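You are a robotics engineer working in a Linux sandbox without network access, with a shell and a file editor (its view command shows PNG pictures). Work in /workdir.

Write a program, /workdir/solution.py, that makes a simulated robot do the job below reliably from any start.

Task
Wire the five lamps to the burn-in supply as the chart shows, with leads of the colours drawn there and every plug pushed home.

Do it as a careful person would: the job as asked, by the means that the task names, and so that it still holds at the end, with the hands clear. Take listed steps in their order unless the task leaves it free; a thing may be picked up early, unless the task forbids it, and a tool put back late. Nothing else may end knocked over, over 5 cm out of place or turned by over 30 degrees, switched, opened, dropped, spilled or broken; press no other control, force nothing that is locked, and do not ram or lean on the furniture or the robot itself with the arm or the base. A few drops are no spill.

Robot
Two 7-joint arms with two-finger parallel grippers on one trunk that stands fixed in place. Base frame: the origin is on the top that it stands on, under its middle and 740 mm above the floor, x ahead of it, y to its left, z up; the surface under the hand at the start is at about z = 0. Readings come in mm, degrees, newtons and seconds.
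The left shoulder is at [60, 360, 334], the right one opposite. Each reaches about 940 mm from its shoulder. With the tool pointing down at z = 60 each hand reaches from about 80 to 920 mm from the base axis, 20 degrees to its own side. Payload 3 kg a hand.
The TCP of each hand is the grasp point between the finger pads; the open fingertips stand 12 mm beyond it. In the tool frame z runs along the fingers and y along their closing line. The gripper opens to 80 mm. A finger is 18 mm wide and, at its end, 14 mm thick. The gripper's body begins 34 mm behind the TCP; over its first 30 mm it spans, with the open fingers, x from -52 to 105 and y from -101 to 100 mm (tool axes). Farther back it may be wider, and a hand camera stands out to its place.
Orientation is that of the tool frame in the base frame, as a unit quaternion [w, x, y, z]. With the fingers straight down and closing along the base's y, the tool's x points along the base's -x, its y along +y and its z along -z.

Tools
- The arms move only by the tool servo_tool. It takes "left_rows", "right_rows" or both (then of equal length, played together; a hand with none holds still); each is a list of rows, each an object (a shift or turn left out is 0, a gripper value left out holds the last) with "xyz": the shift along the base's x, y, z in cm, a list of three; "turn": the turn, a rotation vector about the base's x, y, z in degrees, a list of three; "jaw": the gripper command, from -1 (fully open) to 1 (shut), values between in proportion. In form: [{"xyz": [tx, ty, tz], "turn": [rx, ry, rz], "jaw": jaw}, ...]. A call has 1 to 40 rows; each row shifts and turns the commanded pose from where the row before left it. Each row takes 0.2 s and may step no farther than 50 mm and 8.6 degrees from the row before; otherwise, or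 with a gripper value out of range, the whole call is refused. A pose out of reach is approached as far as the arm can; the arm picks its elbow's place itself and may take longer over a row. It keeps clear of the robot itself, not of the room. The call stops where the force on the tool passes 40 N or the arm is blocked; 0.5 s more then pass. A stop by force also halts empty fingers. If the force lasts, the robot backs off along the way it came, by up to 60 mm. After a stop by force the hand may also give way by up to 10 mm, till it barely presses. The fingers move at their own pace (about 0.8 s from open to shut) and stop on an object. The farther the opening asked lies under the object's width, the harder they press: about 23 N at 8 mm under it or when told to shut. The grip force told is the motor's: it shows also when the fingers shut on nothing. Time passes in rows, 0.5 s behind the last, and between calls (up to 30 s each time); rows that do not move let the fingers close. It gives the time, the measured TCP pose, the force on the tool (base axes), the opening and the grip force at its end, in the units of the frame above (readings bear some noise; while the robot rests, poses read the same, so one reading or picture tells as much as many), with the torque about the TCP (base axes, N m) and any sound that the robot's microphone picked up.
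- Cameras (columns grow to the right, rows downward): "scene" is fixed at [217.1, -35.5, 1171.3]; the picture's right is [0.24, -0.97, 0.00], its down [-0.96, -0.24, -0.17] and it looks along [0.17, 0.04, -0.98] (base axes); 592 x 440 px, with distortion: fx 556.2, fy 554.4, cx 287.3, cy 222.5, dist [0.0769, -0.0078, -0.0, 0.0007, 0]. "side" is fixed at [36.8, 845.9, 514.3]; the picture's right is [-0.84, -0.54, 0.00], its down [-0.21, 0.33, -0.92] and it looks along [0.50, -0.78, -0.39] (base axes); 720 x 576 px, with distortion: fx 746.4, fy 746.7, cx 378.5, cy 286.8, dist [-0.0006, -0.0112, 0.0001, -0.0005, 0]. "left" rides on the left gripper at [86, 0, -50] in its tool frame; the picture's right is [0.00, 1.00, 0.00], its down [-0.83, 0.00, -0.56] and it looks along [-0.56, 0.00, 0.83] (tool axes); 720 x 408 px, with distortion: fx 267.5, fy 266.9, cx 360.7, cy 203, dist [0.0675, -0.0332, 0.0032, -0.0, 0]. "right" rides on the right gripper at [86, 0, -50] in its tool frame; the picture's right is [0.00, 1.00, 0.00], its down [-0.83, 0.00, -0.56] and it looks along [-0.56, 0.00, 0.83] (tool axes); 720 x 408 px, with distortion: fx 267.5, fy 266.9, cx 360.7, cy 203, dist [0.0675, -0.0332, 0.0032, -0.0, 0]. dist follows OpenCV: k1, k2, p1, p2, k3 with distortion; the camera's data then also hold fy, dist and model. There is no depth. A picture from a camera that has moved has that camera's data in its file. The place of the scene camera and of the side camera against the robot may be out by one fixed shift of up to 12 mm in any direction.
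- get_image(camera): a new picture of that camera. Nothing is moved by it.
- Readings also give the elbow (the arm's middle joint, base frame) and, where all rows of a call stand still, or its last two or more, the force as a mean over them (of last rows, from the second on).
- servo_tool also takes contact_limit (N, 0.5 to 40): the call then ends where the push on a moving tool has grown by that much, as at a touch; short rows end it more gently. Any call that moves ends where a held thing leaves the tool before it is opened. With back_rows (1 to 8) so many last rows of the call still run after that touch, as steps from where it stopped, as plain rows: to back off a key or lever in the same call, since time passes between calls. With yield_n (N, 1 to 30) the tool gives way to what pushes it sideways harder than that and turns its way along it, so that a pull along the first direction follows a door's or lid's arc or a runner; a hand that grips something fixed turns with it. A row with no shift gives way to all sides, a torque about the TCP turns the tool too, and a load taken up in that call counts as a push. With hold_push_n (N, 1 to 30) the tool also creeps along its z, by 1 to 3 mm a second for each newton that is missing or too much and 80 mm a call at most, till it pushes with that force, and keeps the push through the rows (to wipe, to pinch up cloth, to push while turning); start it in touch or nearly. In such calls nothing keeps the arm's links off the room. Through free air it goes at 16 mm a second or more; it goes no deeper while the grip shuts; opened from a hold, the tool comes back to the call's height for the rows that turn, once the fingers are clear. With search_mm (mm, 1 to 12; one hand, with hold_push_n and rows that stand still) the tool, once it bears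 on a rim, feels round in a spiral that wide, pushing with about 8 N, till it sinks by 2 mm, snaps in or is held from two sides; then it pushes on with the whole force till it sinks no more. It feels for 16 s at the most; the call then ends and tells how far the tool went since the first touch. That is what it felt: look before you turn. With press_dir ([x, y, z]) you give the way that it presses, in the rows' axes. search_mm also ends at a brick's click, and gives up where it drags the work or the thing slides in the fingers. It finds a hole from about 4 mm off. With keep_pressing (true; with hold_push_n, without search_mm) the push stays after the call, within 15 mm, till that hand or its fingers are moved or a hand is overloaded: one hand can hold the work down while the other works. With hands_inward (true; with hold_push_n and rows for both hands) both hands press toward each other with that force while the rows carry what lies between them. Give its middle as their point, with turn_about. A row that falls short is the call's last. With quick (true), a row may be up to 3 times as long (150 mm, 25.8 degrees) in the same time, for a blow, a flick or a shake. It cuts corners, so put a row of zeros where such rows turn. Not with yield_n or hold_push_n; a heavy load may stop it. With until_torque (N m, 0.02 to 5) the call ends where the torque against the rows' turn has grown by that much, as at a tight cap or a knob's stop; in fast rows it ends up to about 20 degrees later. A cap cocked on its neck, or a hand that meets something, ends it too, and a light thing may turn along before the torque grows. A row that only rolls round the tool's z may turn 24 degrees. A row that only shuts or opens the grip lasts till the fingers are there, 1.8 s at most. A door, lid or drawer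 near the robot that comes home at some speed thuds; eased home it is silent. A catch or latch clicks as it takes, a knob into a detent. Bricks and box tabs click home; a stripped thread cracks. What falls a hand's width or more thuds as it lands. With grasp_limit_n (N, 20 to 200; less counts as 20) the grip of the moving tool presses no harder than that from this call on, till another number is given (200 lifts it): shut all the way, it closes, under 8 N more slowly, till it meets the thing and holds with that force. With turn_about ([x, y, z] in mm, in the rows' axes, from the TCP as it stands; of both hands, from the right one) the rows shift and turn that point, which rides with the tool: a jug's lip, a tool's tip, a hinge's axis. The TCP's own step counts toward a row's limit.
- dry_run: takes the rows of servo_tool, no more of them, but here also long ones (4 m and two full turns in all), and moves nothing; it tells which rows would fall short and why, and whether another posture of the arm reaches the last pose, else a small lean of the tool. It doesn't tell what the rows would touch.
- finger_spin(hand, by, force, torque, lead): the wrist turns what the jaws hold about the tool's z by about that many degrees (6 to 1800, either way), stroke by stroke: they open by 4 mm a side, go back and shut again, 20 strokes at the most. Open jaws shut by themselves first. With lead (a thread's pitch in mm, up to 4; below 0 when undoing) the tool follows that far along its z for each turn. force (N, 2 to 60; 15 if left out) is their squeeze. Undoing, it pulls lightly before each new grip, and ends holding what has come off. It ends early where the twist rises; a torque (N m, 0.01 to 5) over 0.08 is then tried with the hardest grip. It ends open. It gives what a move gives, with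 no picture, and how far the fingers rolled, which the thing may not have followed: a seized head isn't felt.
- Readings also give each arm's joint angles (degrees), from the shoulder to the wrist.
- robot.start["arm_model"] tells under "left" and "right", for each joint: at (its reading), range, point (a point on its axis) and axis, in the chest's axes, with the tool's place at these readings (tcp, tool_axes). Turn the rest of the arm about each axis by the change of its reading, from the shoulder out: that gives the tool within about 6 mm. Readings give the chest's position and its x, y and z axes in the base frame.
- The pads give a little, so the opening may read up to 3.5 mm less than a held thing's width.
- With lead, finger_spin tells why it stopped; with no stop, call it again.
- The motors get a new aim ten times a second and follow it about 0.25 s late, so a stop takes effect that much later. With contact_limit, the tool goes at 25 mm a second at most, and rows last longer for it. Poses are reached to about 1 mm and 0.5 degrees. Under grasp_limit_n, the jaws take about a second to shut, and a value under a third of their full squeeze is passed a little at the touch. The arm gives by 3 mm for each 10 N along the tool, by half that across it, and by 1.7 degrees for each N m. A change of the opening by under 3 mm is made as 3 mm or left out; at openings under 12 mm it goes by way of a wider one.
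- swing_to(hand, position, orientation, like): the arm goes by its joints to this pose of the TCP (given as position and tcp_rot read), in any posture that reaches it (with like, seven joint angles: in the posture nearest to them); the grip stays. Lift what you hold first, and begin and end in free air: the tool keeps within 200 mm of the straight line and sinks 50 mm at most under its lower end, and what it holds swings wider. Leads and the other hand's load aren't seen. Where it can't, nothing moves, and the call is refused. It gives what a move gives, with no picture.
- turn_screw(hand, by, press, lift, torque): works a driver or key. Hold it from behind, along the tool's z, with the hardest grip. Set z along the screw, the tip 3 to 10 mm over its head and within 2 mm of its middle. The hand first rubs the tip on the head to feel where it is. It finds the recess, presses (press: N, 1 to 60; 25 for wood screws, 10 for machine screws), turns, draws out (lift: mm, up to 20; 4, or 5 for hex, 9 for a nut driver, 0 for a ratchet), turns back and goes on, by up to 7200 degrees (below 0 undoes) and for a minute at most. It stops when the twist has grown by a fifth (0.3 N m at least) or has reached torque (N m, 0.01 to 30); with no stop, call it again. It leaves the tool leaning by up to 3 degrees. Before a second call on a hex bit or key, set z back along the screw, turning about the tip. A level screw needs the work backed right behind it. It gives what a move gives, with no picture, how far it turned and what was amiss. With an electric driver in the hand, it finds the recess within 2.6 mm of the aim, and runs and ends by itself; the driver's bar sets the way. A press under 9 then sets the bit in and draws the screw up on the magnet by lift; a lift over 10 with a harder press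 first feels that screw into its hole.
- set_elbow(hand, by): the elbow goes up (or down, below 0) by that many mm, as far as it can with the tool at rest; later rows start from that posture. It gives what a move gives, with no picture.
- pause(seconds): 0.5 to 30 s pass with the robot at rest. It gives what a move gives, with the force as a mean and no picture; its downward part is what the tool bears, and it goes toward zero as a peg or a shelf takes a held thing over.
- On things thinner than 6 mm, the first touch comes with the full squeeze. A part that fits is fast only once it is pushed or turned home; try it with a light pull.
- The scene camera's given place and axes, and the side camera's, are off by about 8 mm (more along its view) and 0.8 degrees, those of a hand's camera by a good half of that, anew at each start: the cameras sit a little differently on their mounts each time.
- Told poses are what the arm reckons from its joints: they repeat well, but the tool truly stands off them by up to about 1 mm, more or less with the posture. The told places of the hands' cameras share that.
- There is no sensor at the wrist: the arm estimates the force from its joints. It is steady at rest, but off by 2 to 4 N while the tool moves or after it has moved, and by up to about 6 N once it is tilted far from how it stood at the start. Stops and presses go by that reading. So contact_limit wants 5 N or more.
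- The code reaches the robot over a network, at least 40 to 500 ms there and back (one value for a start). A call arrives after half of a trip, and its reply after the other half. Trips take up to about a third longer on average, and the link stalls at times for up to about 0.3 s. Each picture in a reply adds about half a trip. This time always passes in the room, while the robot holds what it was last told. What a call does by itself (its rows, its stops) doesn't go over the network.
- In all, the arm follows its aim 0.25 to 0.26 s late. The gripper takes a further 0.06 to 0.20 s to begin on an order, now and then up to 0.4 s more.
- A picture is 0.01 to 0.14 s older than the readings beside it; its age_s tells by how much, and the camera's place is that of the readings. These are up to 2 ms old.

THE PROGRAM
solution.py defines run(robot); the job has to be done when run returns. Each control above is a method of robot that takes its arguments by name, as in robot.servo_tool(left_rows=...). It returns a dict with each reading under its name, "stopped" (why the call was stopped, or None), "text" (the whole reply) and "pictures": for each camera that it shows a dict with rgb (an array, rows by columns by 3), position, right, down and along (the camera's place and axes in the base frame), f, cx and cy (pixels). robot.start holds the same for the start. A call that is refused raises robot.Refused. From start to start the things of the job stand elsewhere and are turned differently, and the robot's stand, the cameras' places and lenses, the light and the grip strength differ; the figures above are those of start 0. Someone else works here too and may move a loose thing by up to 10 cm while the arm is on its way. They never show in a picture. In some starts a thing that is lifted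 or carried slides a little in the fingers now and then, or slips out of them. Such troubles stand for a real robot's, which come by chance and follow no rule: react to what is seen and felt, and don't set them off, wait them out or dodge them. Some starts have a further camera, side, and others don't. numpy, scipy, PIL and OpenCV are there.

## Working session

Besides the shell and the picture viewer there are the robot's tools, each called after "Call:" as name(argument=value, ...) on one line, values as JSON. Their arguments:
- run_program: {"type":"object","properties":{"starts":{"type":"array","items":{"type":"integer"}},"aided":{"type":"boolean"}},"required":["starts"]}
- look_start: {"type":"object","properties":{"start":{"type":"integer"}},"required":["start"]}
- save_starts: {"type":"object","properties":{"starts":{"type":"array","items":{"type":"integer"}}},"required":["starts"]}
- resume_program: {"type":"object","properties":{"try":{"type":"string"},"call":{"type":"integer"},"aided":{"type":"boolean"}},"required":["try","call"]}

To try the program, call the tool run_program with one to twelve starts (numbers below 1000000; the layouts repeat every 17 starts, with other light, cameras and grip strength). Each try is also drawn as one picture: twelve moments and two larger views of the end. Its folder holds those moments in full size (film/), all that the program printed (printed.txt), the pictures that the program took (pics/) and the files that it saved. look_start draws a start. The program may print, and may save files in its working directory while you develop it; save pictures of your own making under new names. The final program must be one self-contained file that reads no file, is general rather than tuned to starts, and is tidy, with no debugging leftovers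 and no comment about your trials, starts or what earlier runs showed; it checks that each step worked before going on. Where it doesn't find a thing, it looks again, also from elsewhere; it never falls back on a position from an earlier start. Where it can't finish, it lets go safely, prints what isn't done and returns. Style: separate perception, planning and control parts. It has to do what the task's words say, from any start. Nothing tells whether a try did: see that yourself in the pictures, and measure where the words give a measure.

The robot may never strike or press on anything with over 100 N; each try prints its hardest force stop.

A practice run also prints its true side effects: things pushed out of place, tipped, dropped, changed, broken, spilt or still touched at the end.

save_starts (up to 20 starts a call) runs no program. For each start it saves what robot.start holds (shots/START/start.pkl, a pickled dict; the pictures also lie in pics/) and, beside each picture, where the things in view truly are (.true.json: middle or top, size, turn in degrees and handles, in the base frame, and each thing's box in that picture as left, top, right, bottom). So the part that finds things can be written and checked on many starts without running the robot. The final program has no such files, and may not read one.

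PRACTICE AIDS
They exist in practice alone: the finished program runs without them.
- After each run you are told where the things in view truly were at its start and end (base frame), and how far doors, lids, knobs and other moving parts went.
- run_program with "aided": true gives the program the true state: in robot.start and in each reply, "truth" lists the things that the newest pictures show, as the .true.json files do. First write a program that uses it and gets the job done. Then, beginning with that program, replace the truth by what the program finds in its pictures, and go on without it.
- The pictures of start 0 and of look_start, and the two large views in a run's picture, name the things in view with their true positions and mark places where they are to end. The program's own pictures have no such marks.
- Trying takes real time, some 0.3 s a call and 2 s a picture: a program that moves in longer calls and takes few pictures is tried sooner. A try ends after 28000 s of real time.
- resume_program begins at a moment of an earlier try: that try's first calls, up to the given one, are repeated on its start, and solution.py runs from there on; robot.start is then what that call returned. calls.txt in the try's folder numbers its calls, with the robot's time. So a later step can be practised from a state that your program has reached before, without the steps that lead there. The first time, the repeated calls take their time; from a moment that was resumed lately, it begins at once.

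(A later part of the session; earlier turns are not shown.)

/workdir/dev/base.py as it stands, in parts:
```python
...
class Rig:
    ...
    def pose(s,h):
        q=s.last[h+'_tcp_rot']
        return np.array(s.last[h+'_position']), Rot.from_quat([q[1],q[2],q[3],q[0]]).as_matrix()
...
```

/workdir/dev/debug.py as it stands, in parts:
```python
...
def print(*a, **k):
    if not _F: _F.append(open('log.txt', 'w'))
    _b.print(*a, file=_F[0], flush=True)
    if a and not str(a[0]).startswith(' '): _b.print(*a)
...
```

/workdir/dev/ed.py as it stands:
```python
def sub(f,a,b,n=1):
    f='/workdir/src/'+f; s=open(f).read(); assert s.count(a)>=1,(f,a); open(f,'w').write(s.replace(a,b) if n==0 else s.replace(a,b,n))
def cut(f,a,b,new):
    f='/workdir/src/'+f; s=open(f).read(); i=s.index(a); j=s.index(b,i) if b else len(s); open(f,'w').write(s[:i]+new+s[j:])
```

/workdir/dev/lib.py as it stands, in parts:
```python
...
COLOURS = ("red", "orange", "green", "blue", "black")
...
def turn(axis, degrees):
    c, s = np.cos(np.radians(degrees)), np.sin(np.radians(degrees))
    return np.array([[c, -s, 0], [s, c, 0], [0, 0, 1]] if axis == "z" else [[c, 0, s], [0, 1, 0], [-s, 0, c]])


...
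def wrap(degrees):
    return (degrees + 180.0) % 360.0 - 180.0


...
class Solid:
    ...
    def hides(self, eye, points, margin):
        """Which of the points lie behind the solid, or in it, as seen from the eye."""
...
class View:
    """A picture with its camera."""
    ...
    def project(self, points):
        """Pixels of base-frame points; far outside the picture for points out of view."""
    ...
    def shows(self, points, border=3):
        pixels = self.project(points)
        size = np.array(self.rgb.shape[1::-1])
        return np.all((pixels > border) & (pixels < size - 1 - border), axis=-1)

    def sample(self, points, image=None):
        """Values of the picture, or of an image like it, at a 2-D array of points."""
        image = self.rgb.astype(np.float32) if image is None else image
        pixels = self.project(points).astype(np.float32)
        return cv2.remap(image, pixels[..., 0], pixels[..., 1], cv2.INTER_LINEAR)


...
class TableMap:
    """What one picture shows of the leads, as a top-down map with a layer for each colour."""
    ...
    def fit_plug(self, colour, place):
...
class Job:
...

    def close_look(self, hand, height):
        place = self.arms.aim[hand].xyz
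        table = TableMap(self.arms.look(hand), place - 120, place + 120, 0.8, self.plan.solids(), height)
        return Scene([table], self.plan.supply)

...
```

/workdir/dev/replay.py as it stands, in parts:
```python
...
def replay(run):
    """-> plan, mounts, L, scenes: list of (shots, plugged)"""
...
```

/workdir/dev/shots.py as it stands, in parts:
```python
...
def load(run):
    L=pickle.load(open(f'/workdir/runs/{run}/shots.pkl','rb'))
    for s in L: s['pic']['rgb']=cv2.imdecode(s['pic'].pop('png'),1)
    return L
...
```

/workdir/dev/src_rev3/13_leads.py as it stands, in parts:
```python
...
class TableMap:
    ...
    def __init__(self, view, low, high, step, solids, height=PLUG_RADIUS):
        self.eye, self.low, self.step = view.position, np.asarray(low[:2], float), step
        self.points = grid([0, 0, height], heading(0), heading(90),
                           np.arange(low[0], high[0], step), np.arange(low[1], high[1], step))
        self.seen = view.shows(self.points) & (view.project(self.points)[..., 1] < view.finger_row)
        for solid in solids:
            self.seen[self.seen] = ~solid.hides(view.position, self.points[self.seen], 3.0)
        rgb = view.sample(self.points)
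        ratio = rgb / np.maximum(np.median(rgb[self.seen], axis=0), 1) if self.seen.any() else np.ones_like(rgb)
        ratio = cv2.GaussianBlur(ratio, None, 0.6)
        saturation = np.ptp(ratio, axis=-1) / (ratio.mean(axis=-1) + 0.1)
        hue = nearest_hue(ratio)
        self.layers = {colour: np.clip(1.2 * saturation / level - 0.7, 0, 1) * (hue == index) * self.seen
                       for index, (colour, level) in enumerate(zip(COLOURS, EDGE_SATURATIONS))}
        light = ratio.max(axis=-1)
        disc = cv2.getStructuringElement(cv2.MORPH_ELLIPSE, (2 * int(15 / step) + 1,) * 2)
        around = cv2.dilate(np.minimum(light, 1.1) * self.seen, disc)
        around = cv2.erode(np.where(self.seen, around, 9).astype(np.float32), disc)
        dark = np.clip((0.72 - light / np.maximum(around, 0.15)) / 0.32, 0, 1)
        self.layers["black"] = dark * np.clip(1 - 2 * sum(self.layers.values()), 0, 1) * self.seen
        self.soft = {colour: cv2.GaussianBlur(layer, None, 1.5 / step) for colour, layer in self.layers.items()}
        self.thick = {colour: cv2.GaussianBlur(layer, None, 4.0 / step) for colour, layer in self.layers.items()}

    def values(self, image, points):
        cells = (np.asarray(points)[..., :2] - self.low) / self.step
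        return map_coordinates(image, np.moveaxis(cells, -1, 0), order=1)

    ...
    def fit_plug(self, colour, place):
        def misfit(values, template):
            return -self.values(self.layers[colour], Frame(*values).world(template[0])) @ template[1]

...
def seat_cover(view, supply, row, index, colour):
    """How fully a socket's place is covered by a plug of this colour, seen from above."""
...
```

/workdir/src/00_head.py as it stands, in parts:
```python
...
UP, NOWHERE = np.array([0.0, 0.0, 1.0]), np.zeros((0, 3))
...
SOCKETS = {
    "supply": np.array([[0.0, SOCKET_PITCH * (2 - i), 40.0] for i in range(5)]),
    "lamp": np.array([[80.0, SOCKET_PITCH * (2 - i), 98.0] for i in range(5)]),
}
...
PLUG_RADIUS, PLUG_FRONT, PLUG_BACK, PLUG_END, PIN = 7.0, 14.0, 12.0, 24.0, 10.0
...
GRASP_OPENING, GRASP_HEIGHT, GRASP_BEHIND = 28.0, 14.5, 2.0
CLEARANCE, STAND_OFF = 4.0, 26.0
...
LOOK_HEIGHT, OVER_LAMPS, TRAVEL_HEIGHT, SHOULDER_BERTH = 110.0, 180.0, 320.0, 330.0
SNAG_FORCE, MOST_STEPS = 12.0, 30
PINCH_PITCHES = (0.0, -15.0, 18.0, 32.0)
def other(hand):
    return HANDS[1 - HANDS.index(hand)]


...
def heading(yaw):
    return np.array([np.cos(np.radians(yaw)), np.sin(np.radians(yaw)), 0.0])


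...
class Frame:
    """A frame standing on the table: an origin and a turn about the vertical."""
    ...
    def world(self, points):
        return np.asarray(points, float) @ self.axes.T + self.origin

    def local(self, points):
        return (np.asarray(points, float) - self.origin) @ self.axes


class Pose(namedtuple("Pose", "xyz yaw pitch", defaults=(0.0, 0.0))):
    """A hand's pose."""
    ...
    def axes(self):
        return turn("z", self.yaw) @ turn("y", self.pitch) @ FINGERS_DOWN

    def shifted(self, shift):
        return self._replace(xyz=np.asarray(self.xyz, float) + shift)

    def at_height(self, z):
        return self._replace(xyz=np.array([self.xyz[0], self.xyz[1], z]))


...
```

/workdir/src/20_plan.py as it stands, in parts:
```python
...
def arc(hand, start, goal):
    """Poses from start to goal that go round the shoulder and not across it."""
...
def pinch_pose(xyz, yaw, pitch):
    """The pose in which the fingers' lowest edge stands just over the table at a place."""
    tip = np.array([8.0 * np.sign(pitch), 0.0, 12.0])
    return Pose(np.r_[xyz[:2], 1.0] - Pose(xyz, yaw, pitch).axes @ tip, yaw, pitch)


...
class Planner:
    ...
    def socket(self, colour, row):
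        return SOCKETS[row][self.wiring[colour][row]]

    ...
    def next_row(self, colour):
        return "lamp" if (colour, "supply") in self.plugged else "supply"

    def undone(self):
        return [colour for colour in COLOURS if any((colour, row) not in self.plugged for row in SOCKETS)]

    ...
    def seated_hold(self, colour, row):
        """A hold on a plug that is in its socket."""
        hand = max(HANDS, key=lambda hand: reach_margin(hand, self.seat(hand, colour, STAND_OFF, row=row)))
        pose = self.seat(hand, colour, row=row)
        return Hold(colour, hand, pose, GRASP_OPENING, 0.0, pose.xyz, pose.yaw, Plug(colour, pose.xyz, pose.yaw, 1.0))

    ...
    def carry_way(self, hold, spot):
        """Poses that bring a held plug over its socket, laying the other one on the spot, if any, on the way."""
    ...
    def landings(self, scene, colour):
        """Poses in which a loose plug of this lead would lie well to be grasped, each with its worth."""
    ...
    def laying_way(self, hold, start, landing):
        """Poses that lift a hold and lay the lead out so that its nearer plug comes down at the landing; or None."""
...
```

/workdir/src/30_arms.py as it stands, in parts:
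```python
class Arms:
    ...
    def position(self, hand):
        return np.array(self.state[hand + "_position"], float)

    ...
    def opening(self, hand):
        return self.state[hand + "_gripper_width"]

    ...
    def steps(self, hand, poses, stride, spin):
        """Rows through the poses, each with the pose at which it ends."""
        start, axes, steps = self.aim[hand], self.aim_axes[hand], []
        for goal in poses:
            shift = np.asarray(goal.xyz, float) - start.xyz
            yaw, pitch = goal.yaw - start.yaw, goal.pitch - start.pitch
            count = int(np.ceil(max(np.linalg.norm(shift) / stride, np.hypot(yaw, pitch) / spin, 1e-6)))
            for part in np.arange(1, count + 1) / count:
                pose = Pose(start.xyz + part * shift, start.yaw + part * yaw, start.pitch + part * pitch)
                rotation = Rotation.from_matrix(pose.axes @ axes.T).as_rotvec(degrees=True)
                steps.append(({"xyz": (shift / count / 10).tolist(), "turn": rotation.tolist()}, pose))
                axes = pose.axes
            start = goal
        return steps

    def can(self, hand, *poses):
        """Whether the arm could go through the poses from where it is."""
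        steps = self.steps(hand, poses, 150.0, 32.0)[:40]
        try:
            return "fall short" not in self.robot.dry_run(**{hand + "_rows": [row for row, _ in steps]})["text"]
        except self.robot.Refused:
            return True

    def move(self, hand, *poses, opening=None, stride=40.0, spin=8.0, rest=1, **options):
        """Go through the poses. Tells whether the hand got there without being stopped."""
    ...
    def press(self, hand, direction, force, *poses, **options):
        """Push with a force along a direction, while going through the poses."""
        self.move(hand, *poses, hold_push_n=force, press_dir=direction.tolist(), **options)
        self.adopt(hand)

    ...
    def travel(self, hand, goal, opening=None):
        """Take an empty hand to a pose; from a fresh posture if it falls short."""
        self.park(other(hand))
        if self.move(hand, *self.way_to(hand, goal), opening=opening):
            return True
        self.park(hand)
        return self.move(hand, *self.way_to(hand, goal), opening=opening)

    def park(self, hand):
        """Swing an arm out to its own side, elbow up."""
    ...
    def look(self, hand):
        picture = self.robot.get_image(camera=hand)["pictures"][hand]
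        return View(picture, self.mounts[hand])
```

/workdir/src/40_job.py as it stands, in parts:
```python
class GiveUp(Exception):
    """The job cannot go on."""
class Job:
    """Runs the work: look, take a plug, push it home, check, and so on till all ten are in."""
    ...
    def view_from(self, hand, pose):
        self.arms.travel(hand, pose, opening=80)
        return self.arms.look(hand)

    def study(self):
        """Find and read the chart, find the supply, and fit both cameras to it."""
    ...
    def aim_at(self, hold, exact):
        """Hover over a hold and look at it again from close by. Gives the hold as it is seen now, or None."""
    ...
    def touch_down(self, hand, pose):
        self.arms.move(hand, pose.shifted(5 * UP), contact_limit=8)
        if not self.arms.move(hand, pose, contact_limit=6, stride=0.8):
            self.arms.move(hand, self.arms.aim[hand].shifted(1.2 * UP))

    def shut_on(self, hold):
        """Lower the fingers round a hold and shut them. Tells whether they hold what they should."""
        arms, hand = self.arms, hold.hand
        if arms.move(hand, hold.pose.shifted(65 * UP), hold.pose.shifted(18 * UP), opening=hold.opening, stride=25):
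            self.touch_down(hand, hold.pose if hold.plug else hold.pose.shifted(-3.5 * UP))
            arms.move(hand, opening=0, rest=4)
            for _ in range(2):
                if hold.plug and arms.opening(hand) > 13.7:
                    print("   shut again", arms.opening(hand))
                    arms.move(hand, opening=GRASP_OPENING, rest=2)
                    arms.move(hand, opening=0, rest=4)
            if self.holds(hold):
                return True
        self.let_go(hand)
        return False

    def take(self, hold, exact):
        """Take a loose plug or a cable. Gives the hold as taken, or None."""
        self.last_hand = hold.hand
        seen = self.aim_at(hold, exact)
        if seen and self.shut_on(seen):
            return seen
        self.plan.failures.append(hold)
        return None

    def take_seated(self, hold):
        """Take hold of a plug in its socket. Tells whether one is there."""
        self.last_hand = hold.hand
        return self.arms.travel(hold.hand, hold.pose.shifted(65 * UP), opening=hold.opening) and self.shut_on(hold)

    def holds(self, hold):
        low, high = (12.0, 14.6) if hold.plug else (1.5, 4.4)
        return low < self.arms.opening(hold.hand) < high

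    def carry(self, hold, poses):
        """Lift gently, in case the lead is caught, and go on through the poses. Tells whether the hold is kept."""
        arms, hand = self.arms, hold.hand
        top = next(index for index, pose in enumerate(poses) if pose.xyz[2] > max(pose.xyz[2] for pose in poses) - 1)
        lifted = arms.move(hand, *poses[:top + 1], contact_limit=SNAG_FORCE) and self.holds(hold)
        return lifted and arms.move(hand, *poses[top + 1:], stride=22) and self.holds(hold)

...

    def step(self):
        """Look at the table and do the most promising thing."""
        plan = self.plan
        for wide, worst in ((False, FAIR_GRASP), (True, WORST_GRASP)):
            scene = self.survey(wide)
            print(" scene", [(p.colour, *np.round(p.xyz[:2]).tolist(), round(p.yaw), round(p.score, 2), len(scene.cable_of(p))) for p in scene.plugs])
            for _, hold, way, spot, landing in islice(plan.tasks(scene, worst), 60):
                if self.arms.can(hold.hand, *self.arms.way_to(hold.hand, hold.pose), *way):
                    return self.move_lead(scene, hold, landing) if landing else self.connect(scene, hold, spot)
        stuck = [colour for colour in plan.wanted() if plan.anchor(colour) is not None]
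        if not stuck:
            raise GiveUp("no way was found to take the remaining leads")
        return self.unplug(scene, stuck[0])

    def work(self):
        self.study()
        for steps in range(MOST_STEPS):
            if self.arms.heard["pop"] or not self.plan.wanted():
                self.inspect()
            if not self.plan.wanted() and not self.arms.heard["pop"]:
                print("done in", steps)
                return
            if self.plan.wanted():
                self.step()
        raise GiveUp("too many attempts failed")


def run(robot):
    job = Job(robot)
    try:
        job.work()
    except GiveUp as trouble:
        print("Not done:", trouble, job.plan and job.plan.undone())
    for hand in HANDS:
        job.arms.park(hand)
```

View /workdir/v/a.png

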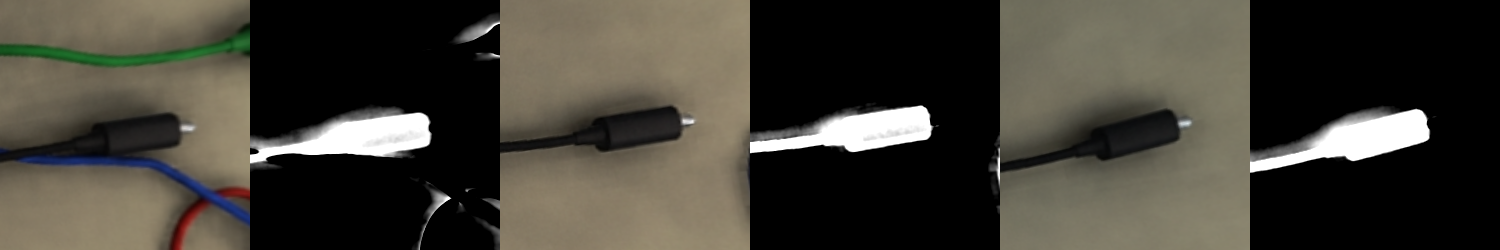

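```bash
cd /workdir/dev; cat > t21.py <<'E'
# black plug fits with different darkness levels
from replay import *; import sys,pickle,os
import lib
runs='014_start1 014_start3 014_start5 014_start8 014_start9 014_start10 013_start1 013_start4 013_start9 013_start15 011_start2 010_start0'.split()
if not os.path.exists('t21.pkl'):
    D=[]
    for run in runs:
        try: plan,mounts,L,scene,n=replay(run)
        except Exception as e: print(run,e); continue
        for s in L:
            if not s['truth'] or not ('close_look' in s['by'] or 'survey' in s['by']): continue
            v=View(s['pic'],mounts[s['cam']]); close='close_look' in s['by']
            for t in s['truth']:
                c=np.array(t['centre'])
                if t['name']=='black plug' and abs(c[2]-7)<2 and v.shows(c,30) and v.project(c)[1]<v.finger_row-15 and np.linalg.norm(c-v.position)<(260 if close else 600):
                    if any(sol.hides(v.position,c[None],15)[0] for sol in plan.fixed): continue
                    D.append((run,close,s['pic'],mounts[s['cam']],c,t['yaw']))
    pickle.dump(D,open('t21.pkl','wb'))
D=pickle.load(open('t21.pkl','rb')); print(len(D),sum(d[1] for d in D))
res={}
for run,close,pic,mount,c,yaw in D:
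    v=View(pic,mount); step=.8 if close else 1.5; T=TableMap(v,c-120,c+120,step,[])
    rgb=v.sample(T.points); ratio=cv2.GaussianBlur(rgb/np.maximum(np.median(rgb[T.seen],axis=0),1),None,.6); light=ratio.max(-1)
    disc = cv2.getStructuringElement(cv2.MORPH_ELLIPSE, (2 * int(15 / step) + 1,) * 2)
    around = cv2.dilate(np.minimum(light, 1.1) * T.seen, disc); around = cv2.erode(np.where(T.seen, around, 9).astype(np.float32), disc)
    col=np.clip(1-2*sum(T.layers[k] for k in COLOURS[:4]),0,1)*T.seen
    for a,b in ((.72,.32),(.66,.3),(.62,.26),(.58,.22),(.55,.2)):
        T.layers['black']=np.clip((a-light/np.maximum(around,.15))/b,0,1)*col
        p=T.fit_plug('black',c*[1,1,0]+[0,0,7]); e=(c-p.xyz)@turn('z',p.yaw)
        res.setdefault((close,a,b),[]).append((e[0],e[1],wrap(2*(yaw+90-p.yaw))/2,p.score))
np.set_printoptions(precision=2)
for k,r in sorted(res.items()):
    r=np.array(r); print(k,'along',np.percentile(r[:,0],[0,10,50,90,100]),'yaw',np.abs(r[:,2]).max().round(),'score',np.percentile(r[:,3],[0,3,10,50,100]))
E
time python3 t21.py
```

```text
239 62
(False, 0.55, 0.2) along [-1.95 -0.79  0.28  2.05  3.15] yaw 2.0 score [0.69 0.85 0.87 0.9  0.93]
(False, 0.58, 0.22) along [-1.94 -0.84  0.28  2.07  3.05] yaw 2.0 score [0.73 0.86 0.88 0.9  0.93]
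(False, 0.62, 0.26) along [-2.   -0.87  0.29  2.11  3.05] yaw 2.0 score [0.75 0.86 0.87 0.9  0.93]
(False, 0.66, 0.3) along [-2.01 -0.87  0.29  2.13  3.03] yaw 2.0 score [0.76 0.84 0.85 0.89 0.92]
(False, 0.72, 0.32) along [-2.16 -0.99  0.28  2.2   3.13] yaw 2.0 score [0.76 0.77 0.8  0.87 0.92]
(True, 0.55, 0.2) along [-2.44 -1.43 -0.04  1.2   2.32] yaw 7.0 score [0.58 0.74 0.78 0.86 0.97]
(True, 0.58, 0.22) along [-2.87 -1.64 -0.12  1.1   3.16] yaw 14.0 score [0.59 0.68 0.77 0.86 0.97]
(True, 0.62, 0.26) along [-2.87 -1.82 -0.12  1.65  4.52] yaw 15.0 score [0.58 0.65 0.75 0.86 0.96]
(True, 0.66, 0.3) along [-3.48 -1.99 -0.34  1.27  4.55] yaw 19.0 score [0.58 0.62 0.71 0.84 0.96]
(True, 0.72, 0.32) along [-5.71 -2.43 -0.83  0.91  5.14] yaw 20.0 score [0.55 0.59 0.64 0.82 0.94]
real	0m57.195s
user	1m1.853s
sys	0m1.367s
```

```bash
cd /workdir; grep -h -A3 "shut again" runs/01[34]*/log.txt | grep -E "shut again|w=1[0-9]|--" | sed -E 's/F=\[[^]]*\] //; s/j=.*//' | head -60
```

```text
   shut again 14.2
  #245 servo l t=619 p=[368.9, 336.6, 14.1] w=14.2 
   shut again 14.2
  #247 servo l t=622 p=[368.8, 336.6, 14.0] w=14.2 
--
   shut again 14.2
  #347 servo r t=891 p=[235.5, 213.7, 13.1] w=14.2 
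   shut again 14.2
  #349 servo r t=894 p=[235.5, 213.7, 13.2] w=14.2 
--
   shut again 14.2
  #153 servo r t=422 p=[324.4, 248.0, 15.0] w=13.0 
--
   shut again 14.2
  #326 servo r t=992 p=[165.9, 52.6, 14.8] w=14.0 
   shut again 14.0
  #328 servo r t=996 p=[165.9, 52.6, 14.9] w=14.2 
--
   shut again 14.3
  #76 servo l t=215 p=[210.9, -187.1, 13.7] w=14.3 
   shut again 14.3
  #78 servo l t=218 p=[210.9, -187.1, 13.5] w=14.3 
--
   shut again 14.0
  #254 servo r t=790 p=[352.8, 339.4, 15.6] w=14.3 
   shut again 14.3
  #256 servo r t=794 p=[352.8, 339.3, 15.4] w=14.0 
--
   shut again 14.1
  #115 servo r t=299 p=[380.0, 218.8, 14.5] w=14.1 
   shut again 14.1
  #117 servo r t=302 p=[380.0, 218.8, 14.3] w=14.1 
--
   shut again 14.4
  #320 servo l t=911 p=[153.9, 28.3, 14.3] w=14.4 
   shut again 14.4
  #322 servo l t=914 p=[153.9, 28.3, 14.2] w=14.1 
--
   shut again 13.9
  #66 servo r t=145 p=[179.5, 136.4, 14.5] w=14.2 
   shut again 14.2
  #68 servo r t=148 p=[179.5, 136.4, 14.5] w=14.2 
--
   shut again 14.2
  #118 servo l t=288 p=[362.3, 330.7, 14.9] w=14.2 
   shut again 14.2
  #120 servo l t=290 p=[362.4, 330.7, 14.8] w=14.2 
--
   shut again 13.9
  #295 servo r t=758 p=[276.1, 137.5, 14.2] w=13.9 
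   shut again 13.9
  #297 servo r t=762 p=[276.1, 137.6, 14.1] w=13.9 
--
   shut again 14.5
  #396 servo r t=1041 p=[196.2, 89.4, 14.7] w=14.2 
   shut again 14.2
  #398 servo r t=1044 p=[196.2, 89.3, 14.6] w=14.2 
--
   shut again 14.5
  #250 servo r t=756 p=[221.1, 100.5, 13.7] w=14.5 
```

```bash
cd /workdir; for f in runs/01[34]*/log.txt; do awk -v f=$f '/shut again/{on=1; s=f} on&&/ w=/{match($0,/ w=[0-9.]+/); s=s substr($0,RSTART+2,RLENGTH-2)} on&&/pushed [a-z]+ (left|right)|FAILED|^ scene/{print s, substr($0,1,50); on=0}' $f; done | sed 's/=/ /g' | cut -c1-220
```

```text
runs/013_start1/log.txt 28.1 14.2 14.2 14.2 14.2 14.2 14.2    pushed blue left [ 0.5  1.  -0.4] 1
runs/013_start1/log.txt 28.1 14.2 14.2 14.2 14.2 14.2 14.2    pushed green right [ 3.1  0.2 -1.4] 1
runs/013_start15/log.txt 28.3 13.0 13.0 13.0 13.0 13.0 13.0    pushed blue right [ 2.  -0.8  0.5] 1
runs/013_start15/log.txt 28.1 14.2 14.2 14.2 14.2 14.2 14.2 14.2    pushed red right [ 1.1 -0.1 -0.6] 1
runs/013_start4/log.txt 28.3 14.3 14.3 14.3 14.3 14.3 14.3 13.4    pushed red left [ 0.8  0.8 -1.8] 1
runs/013_start4/log.txt 28.3 14.0 14.0 14.0 14.0 14.0 14.0    pushed blue right [ 2.8 -0.3  0.8] 1
runs/013_start9/log.txt 28.2 14.1 14.1 14.1 14.1 14.1 14.1    pushed blue right [ 2.9  0.9 -1.1] 1
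runs/013_start9/log.txt 28.2 14.1 13.8 13.8 13.8 13.8 13.8 13.4    pushed red left [ 1.2 -1.  -1.3] 1
runs/014_start1/log.txt 28.1 14.2 14.2 14.2 14.2 14.2 14.2    pushed red right [1.8 0.6 0.1] 1
runs/014_start1/log.txt 28.1 14.2 14.2 14.2 14.2 14.2 14.2    pushed blue left [0.3 0.9 0.1] 1
runs/014_start1/log.txt 27.8 13.9 13.9 FAILED green lamp
runs/014_start1/log.txt 28.4 14.2 14.2 14.2 14.2 14.2 14.2 14.2 14.2 14.2 14.2 14.2 14.2 14.2    pushed blue right [3.2 0.6 2.3] 0
runs/014_start10/log.txt 28.3 14.3 14.3 14.3 14.3 14.3 14.3    pushed black right [ 0.2 -0.8 -1.2] 1
runs/014_start3/log.txt 27.6 14.4 14.4 14.2 14.2 14.2 14.2 28.2 28.2 80.0 80.0 80.0 80.0 80.0  scene [('green', 189.0, 242.0, 104, 0.91, 63), ('
runs/014_start3/log.txt 28.4 14.4 14.4 14.4 14.4 14.4 14.2    pushed orange right [2.2 0.3 0.1] 1
runs/014_start5/log.txt 28.1 14.2 14.2 14.2 14.2 14.2 14.2    pushed red left [ 2.5  0.6 -0.4] 1
runs/014_start8/log.txt 28.0 14.0 14.0 14.0 14.0 14.0 13.4 13.2    pushed blue left [ 1.7  0.4 -1.5] 1
runs/014_start8/log.txt 28.3 14.3 14.3 14.3 14.3 14.3 14.3    pushed orange right [ 0.9  0.7 -0.4] 1
runs/014_start9/log.txt 28.2 14.1 14.1 14.1 14.1 14.1 14.1 14.1 14.1 14.1 14.1 14.1 14.1 14.1    pushed orange left [ 3.9 -1.4 -3.3] 0
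runs/014_start9/log.txt 28.2 14.1 14.1 14.1 14.1 14.1 14.1    pushed orange right [0.1 0.3 1.1] 1
```

```bash
cd /workdir; cp -r src dev/src_rev5; cat > /tmp/e.py <<'E'
exec(open('dev/ed.py').read())
sub('13_leads.py','''        dark = np.clip((0.72 - light / np.maximum(around, 0.15)) / 0.32, 0, 1)
        self.layers["black"] = dark * np.clip(1 - 2 * sum(self.layers.values()), 0, 1) * self.seen
''','''        shade, plain = light / np.maximum(around, 0.15), np.clip(1 - 2 * sum(self.layers.values()), 0, 1) * self.seen
        self.layers["black"] = np.clip((0.72 - shade) / 0.32, 0, 1) * plain
        self.shadowless = {**self.layers, "black": np.clip((0.56 - shade) / 0.2, 0, 1) * plain}
''')
sub('13_leads.py','return -self.values(self.layers[colour], Frame','return -self.values(self.shadowless[colour], Frame')
sub('20_plan.py','tip = np.array([8.0 * np.sign(pitch), 0.0, 12.0])','tip = np.array([-8.0 * np.sign(pitch), 0.0, 12.0])')
sub('20_plan.py','''        pose = self.seat(hand, colour, row=row)
''','''        pose = self.seat(hand, colour, back=4.0, row=row)
''')
sub('30_arms.py','''                steps.append(({"xyz": (shift / count / 10).tolist(), "turn": rotation.tolist()}, pose))
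''','''                rows = int(np.linalg.norm(rotation) / (spin + 0.5)) + 1
                steps += [({"xyz": (shift / count / rows / 10).tolist(), "turn": (rotation / rows).tolist()}, pose)] * rows
''')
cut('40_job.py','    def shut_on(self, hold):','    def step(self):','''    def shut_on(self, hold):
        """Lower the fingers round a hold and shut them. Tells whether they hold what they should."""
        arms, hand = self.arms, hold.hand
        if arms.move(hand, hold.pose.shifted(65 * UP), hold.pose.shifted(18 * UP), opening=hold.opening, stride=25):
            self.touch_down(hand, hold.pose if hold.plug else hold.pose.shifted(-3.5 * UP))
            arms.move(hand, opening=0, rest=4)
        return self.holds(hold)

    def holds(self, hold):
        low, high = PLUG_WIDTHS if hold.plug else CABLE_WIDTHS
        return low < self.arms.opening(hold.hand) < high

    def let_go(self, hand, back=0.0):
        self.arms.move(hand, opening=GRASP_OPENING, rest=3)
        clear = self.arms.aim[hand].shifted(-back * heading(self.arms.aim[hand].yaw))
        self.arms.move(hand, clear, clear.shifted(60 * UP), stride=20)

    def take(self, hold, exact):
        """Take a loose plug or a cable. Gives the hold as taken, or None."""
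        self.last_hand = hold.hand
        seen = self.aim_at(hold, exact)
        if seen and self.shut_on(seen):
            return seen
        if seen:
            self.let_go(hold.hand)
        print("MISSED", hold.colour, bool(seen))
        self.plan.failures.append(hold)
        return None

    def take_seated(self, hold):
        """Take hold of a plug in its socket. Tells whether that worked."""
        self.last_hand = hold.hand
        return self.arms.travel(hold.hand, hold.pose.shifted(65 * UP), opening=hold.opening) and self.shut_on(hold)

    def carry(self, hold, poses):
        """Carry a hold through the poses, gently in case the lead is caught. Tells whether it got there."""
        self.plan.on_top = hold.colour
        return self.holds(hold) and self.arms.move(hold.hand, *poses, contact_limit=SNAG_FORCE) and self.holds(hold)

    def lay(self, hold, way):
        """Carry a hold along a way that ends on the table, and leave it there. Tells whether it got there."""
        if not (way and self.carry(hold, [*way[:-1], way[-1].shifted(18 * UP)])):
            return False
        self.touch_down(hold.hand, way[-1])
        self.let_go(hold.hand)
        return True

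    def release(self, hand):
        """Lower whatever a hand still holds till it rests on something, and let go."""
        if CABLE_WIDTHS[0] < self.arms.opening(hand) < GRASP_OPENING - 8:
            self.arms.move(hand, self.arms.aim[hand].at_height(GRASP_HEIGHT + 5), contact_limit=8)
        self.let_go(hand)

    def put_back(self, hold):
        """Bring a lead that is caught back to where it was taken."""
        start = self.arms.aim[hold.hand]
        self.plan.failures.append(hold)
        if not self.lay(hold, [*arc(hold.hand, start, hold.pose.at_height(start.xyz[2])), hold.pose]):
            self.release(hold.hand)

    def set_aside(self, scene, hold):
        """Lay a held plug down where it can be taken afresh."""
        layings = self.plan.layings(hold, self.arms.aim[hold.hand], self.plan.landings(scene, hold.colour))
        if not self.lay(hold, next((way for _, _, way in islice(layings, 8) if self.arms.can(hold.hand, *way)), None)):
            self.release(hold.hand)

    def move_lead(self, hold, landing):
        """Lay a lead out afresh, so that a plug of it can be grasped."""
        print(" tow", hold, landing)
        taken = self.take(hold, exact=False)
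        if taken and not self.lay(taken, self.plan.laying_way(taken, self.arms.aim[hold.hand], landing)):
            print("FAILED lay", hold.colour)
            self.put_back(taken)

    def rock(self, hand, seat, snaps):
        """Press a plug that jams in its socket's mouth, and tilt it up and down about that till it snaps in."""
        arms, axis = self.arms, heading(seat.yaw)
        mouth = seat.xyz + (PLUG_FRONT + GRASP_BEHIND) * axis - (GRASP_HEIGHT - PLUG_RADIUS) * UP
        for pitch in (0, -7, -14, -21, 0, 7):
            if arms.heard["snap"] == snaps:
                start = arms.aim[hand]
                tilted = start._replace(pitch=pitch)
                arms.press(hand, axis, PUSH_FORCE, tilted._replace(xyz=mouth + tilted.axes @ start.axes.T @ (start.xyz - mouth)),
                           spin=1.5, rest=4)
                print("   pushed again", pitch)

    def regrip(self, hand, seat):
        """Let a plug that sticks halfway settle in its socket, take it farther back and press it."""
        axis = heading(seat.yaw)
        print("REGRIP")
        self.arms.move(hand, opening=GRASP_OPENING - 6, rest=2)
        self.arms.move(hand, seat.shifted(-7 * axis), stride=5)
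        self.arms.move(hand, opening=0, rest=4)
        if self.arms.opening(hand) > PLUG_WIDTHS[0]:
            self.arms.press(hand, axis, PUSH_FORCE, rest=6)

    def push_home(self, hold):
        """Feel the held plug into its socket. Tells whether it snapped in."""
        arms, hand = self.arms, hold.hand
        seat = self.plan.seat(hand, hold.colour)
        axis, snaps = heading(seat.yaw), arms.heard["snap"]

        def short():
            return (seat.xyz - arms.position(hand)) @ axis

        for up in (0, 5, -4):
            if not self.carry(hold, [seat.shifted(up * UP - STAND_OFF * axis)]):
                return False
            arms.look(hand)
            arms.move(hand, seat.shifted(up * UP - (PIN + 4) * axis), stride=2, contact_limit=6)
            arms.press(hand, axis, PUSH_FORCE - 2, rest=3, search_mm=5)
            if arms.state["stopped"] or short() < 7.5:
                self.rock(hand, seat, snaps)
            stuck = short() < 4
            if stuck and arms.heard["snap"] == snaps:
                self.regrip(hand, seat)
            print("   pushed", hold.colour, hand, np.round(Frame(*seat.xyz[:2], seat.yaw).local(arms.position(hand)) - seat.xyz[2] * UP, 1), arms.heard["snap"] - snaps)
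            if arms.heard["snap"] > snaps:
                return True
            arms.move(hand, arms.aim[hand].shifted((short() - STAND_OFF) * axis), stride=10)
            if stuck:
                break
        return False

    def connect(self, scene, hold, spot):
        """Take a plug, bring it to its socket and push it home."""
        print(" connect", hold, self.plan.next_row(hold.colour), spot)
        end, taken = (hold.colour, self.plan.next_row(hold.colour)), self.take(hold, exact=True)
        if not taken:
            return
        self.arms.look(hold.hand)
        if spot is not None:
            self.plan.used_spots.append((hold.colour, spot))
        if not self.carry(taken, self.plan.carry_way(taken, spot)):
            print("FAILED carry", *end)
            self.put_back(taken)
        elif self.push_home(taken):
            self.plan.plugged.append(end)
            self.let_go(hold.hand, back=15)
        else:
            print("FAILED push", *end)
            self.set_aside(scene, taken)

    def unplug(self, scene, colour):
        """Pull out a lead whose loose plug is out of reach, and lay it out afresh by its other one."""
        row = next(row for row in SOCKETS if (colour, row) in self.plan.plugged)
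        print("UNPLUG", colour, row)
        hold, pops = self.plan.seated_hold(colour, row), self.arms.heard["pop"]
        if self.take_seated(hold):
            self.arms.move(hold.hand, self.plan.seat(hold.hand, colour, STAND_OFF + 4, row=row), stride=5)
            self.arms.heard["pop"] = pops
            self.plan.plugged.remove((colour, row))
            self.set_aside(scene, hold._replace(pose=hold.pose.at_height(GRASP_HEIGHT)))
        else:
            self.leave_socket(hold, (colour, row))

    def leave_socket(self, hold, end):
        """Open the fingers at a socket; where they had shut on nothing, its plug is out. Tells whether it is."""
        empty = self.arms.opening(hold.hand) < PLUG_WIDTHS[0]
        if empty:
            self.plan.plugged.remove(end)
        self.let_go(hold.hand, back=15)
        return empty

    def reseat(self, end):
        """Feel whether a plug is still in its socket, and press it home. Tells whether it had come loose."""
        hold, snaps = self.plan.seated_hold(*end), self.arms.heard["snap"]
        print(" reseat", end)
        if self.take_seated(hold):
            self.arms.press(hold.hand, heading(hold.yaw), PUSH_FORCE, rest=6)
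        return self.leave_socket(hold, end) or self.arms.heard["snap"] > snaps

    def inspect(self):
        """Look whether the plugs are still in, and feel for as many more loose ones as were heard to pop."""
        plan, hand = self.plan, self.last_hand
        pops = self.arms.heard.pop("pop", 0)
        view = self.view_from(hand, Pose(plan.supply.world([65, 0, 330]), plan.supply.yaw, 25))
        cover = {(colour, row): seat_cover(view, plan.supplies[hand], row, plan.wiring[colour][row], colour)
                 for colour, row in plan.plugged}
        print("inspect", pops, [round(value, 2) for value in cover.values()])
        for end in sorted(cover, key=cover.get):
            if cover[end] < 0.1 and end[1] == "supply":
                plan.plugged.remove(end)
                pops -= 1
            elif cover[end] < 0.4 or pops > 0:
                pops -= self.reseat(end)

    def confirm(self):
        """Check all plugs, and press the lamps' ones once more: a tug on a cable can ease them out without a sound."""
        self.inspect()
        for colour in COLOURS:
            if not self.plan.undone():
                self.reseat((colour, "lamp"))
        return not (self.plan.undone() or self.arms.heard["pop"])

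''')
sub('40_job.py','self.move_lead(scene, hold, landing)','self.move_lead(hold, landing)')
s=open('src/40_job.py').read()
s=s[:s.index('    def work(self):')]+'''    def work(self):
        self.study()
        for steps in range(MOST_STEPS):
            if self.arms.heard["pop"]:
                self.inspect()
            elif self.plan.undone():
                self.step()
            elif self.confirm():
                print("done in", steps)
                return
        raise GiveUp("too many attempts failed")

    def withdraw(self):
        for hand in (self.last_hand, other(self.last_hand)):
            if self.arms.opening(hand) < GRASP_OPENING - 8:
                self.release(hand)
            self.arms.park(hand)


def run(robot):
    job = Job(robot)
    try:
        job.work()
    except (GiveUp, robot.Refused) as trouble:
        print(f"Not done: {trouble}. Leads not known to be wired:", *(job.plan.undone() if job.plan else COLOURS))
    job.withdraw()
'''
open('src/40_job.py','w').write(s)
sub('00_head.py','SNAG_FORCE, MOST_STEPS = 12.0, 30','SNAG_FORCE, PUSH_FORCE, MOST_STEPS = 12.0, 22.0, 40\nPLUG_WIDTHS, CABLE_WIDTHS = (12.0, 14.9), (1.5, 4.4)')
E
python3 /tmp/e.py && dev/build.sh dev/debug.py && python3 -c "import solution"; python3 -m pyflakes solution.py 2>/dev/null | head; cat dev/ed.py
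```

```text
def sub(f,a,b,n=1):
    f='/workdir/src/'+f; s=open(f).read(); assert s.count(a)>=1,(f,a); open(f,'w').write(s.replace(a,b) if n==0 else s.replace(a,b,n))
def cut(f,a,b,new):
    f='/workdir/src/'+f; s=open(f).read(); i=s.index(a); j=s.index(b,i) if b else len(s); open(f,'w').write(s[:i]+new+s[j:])
```

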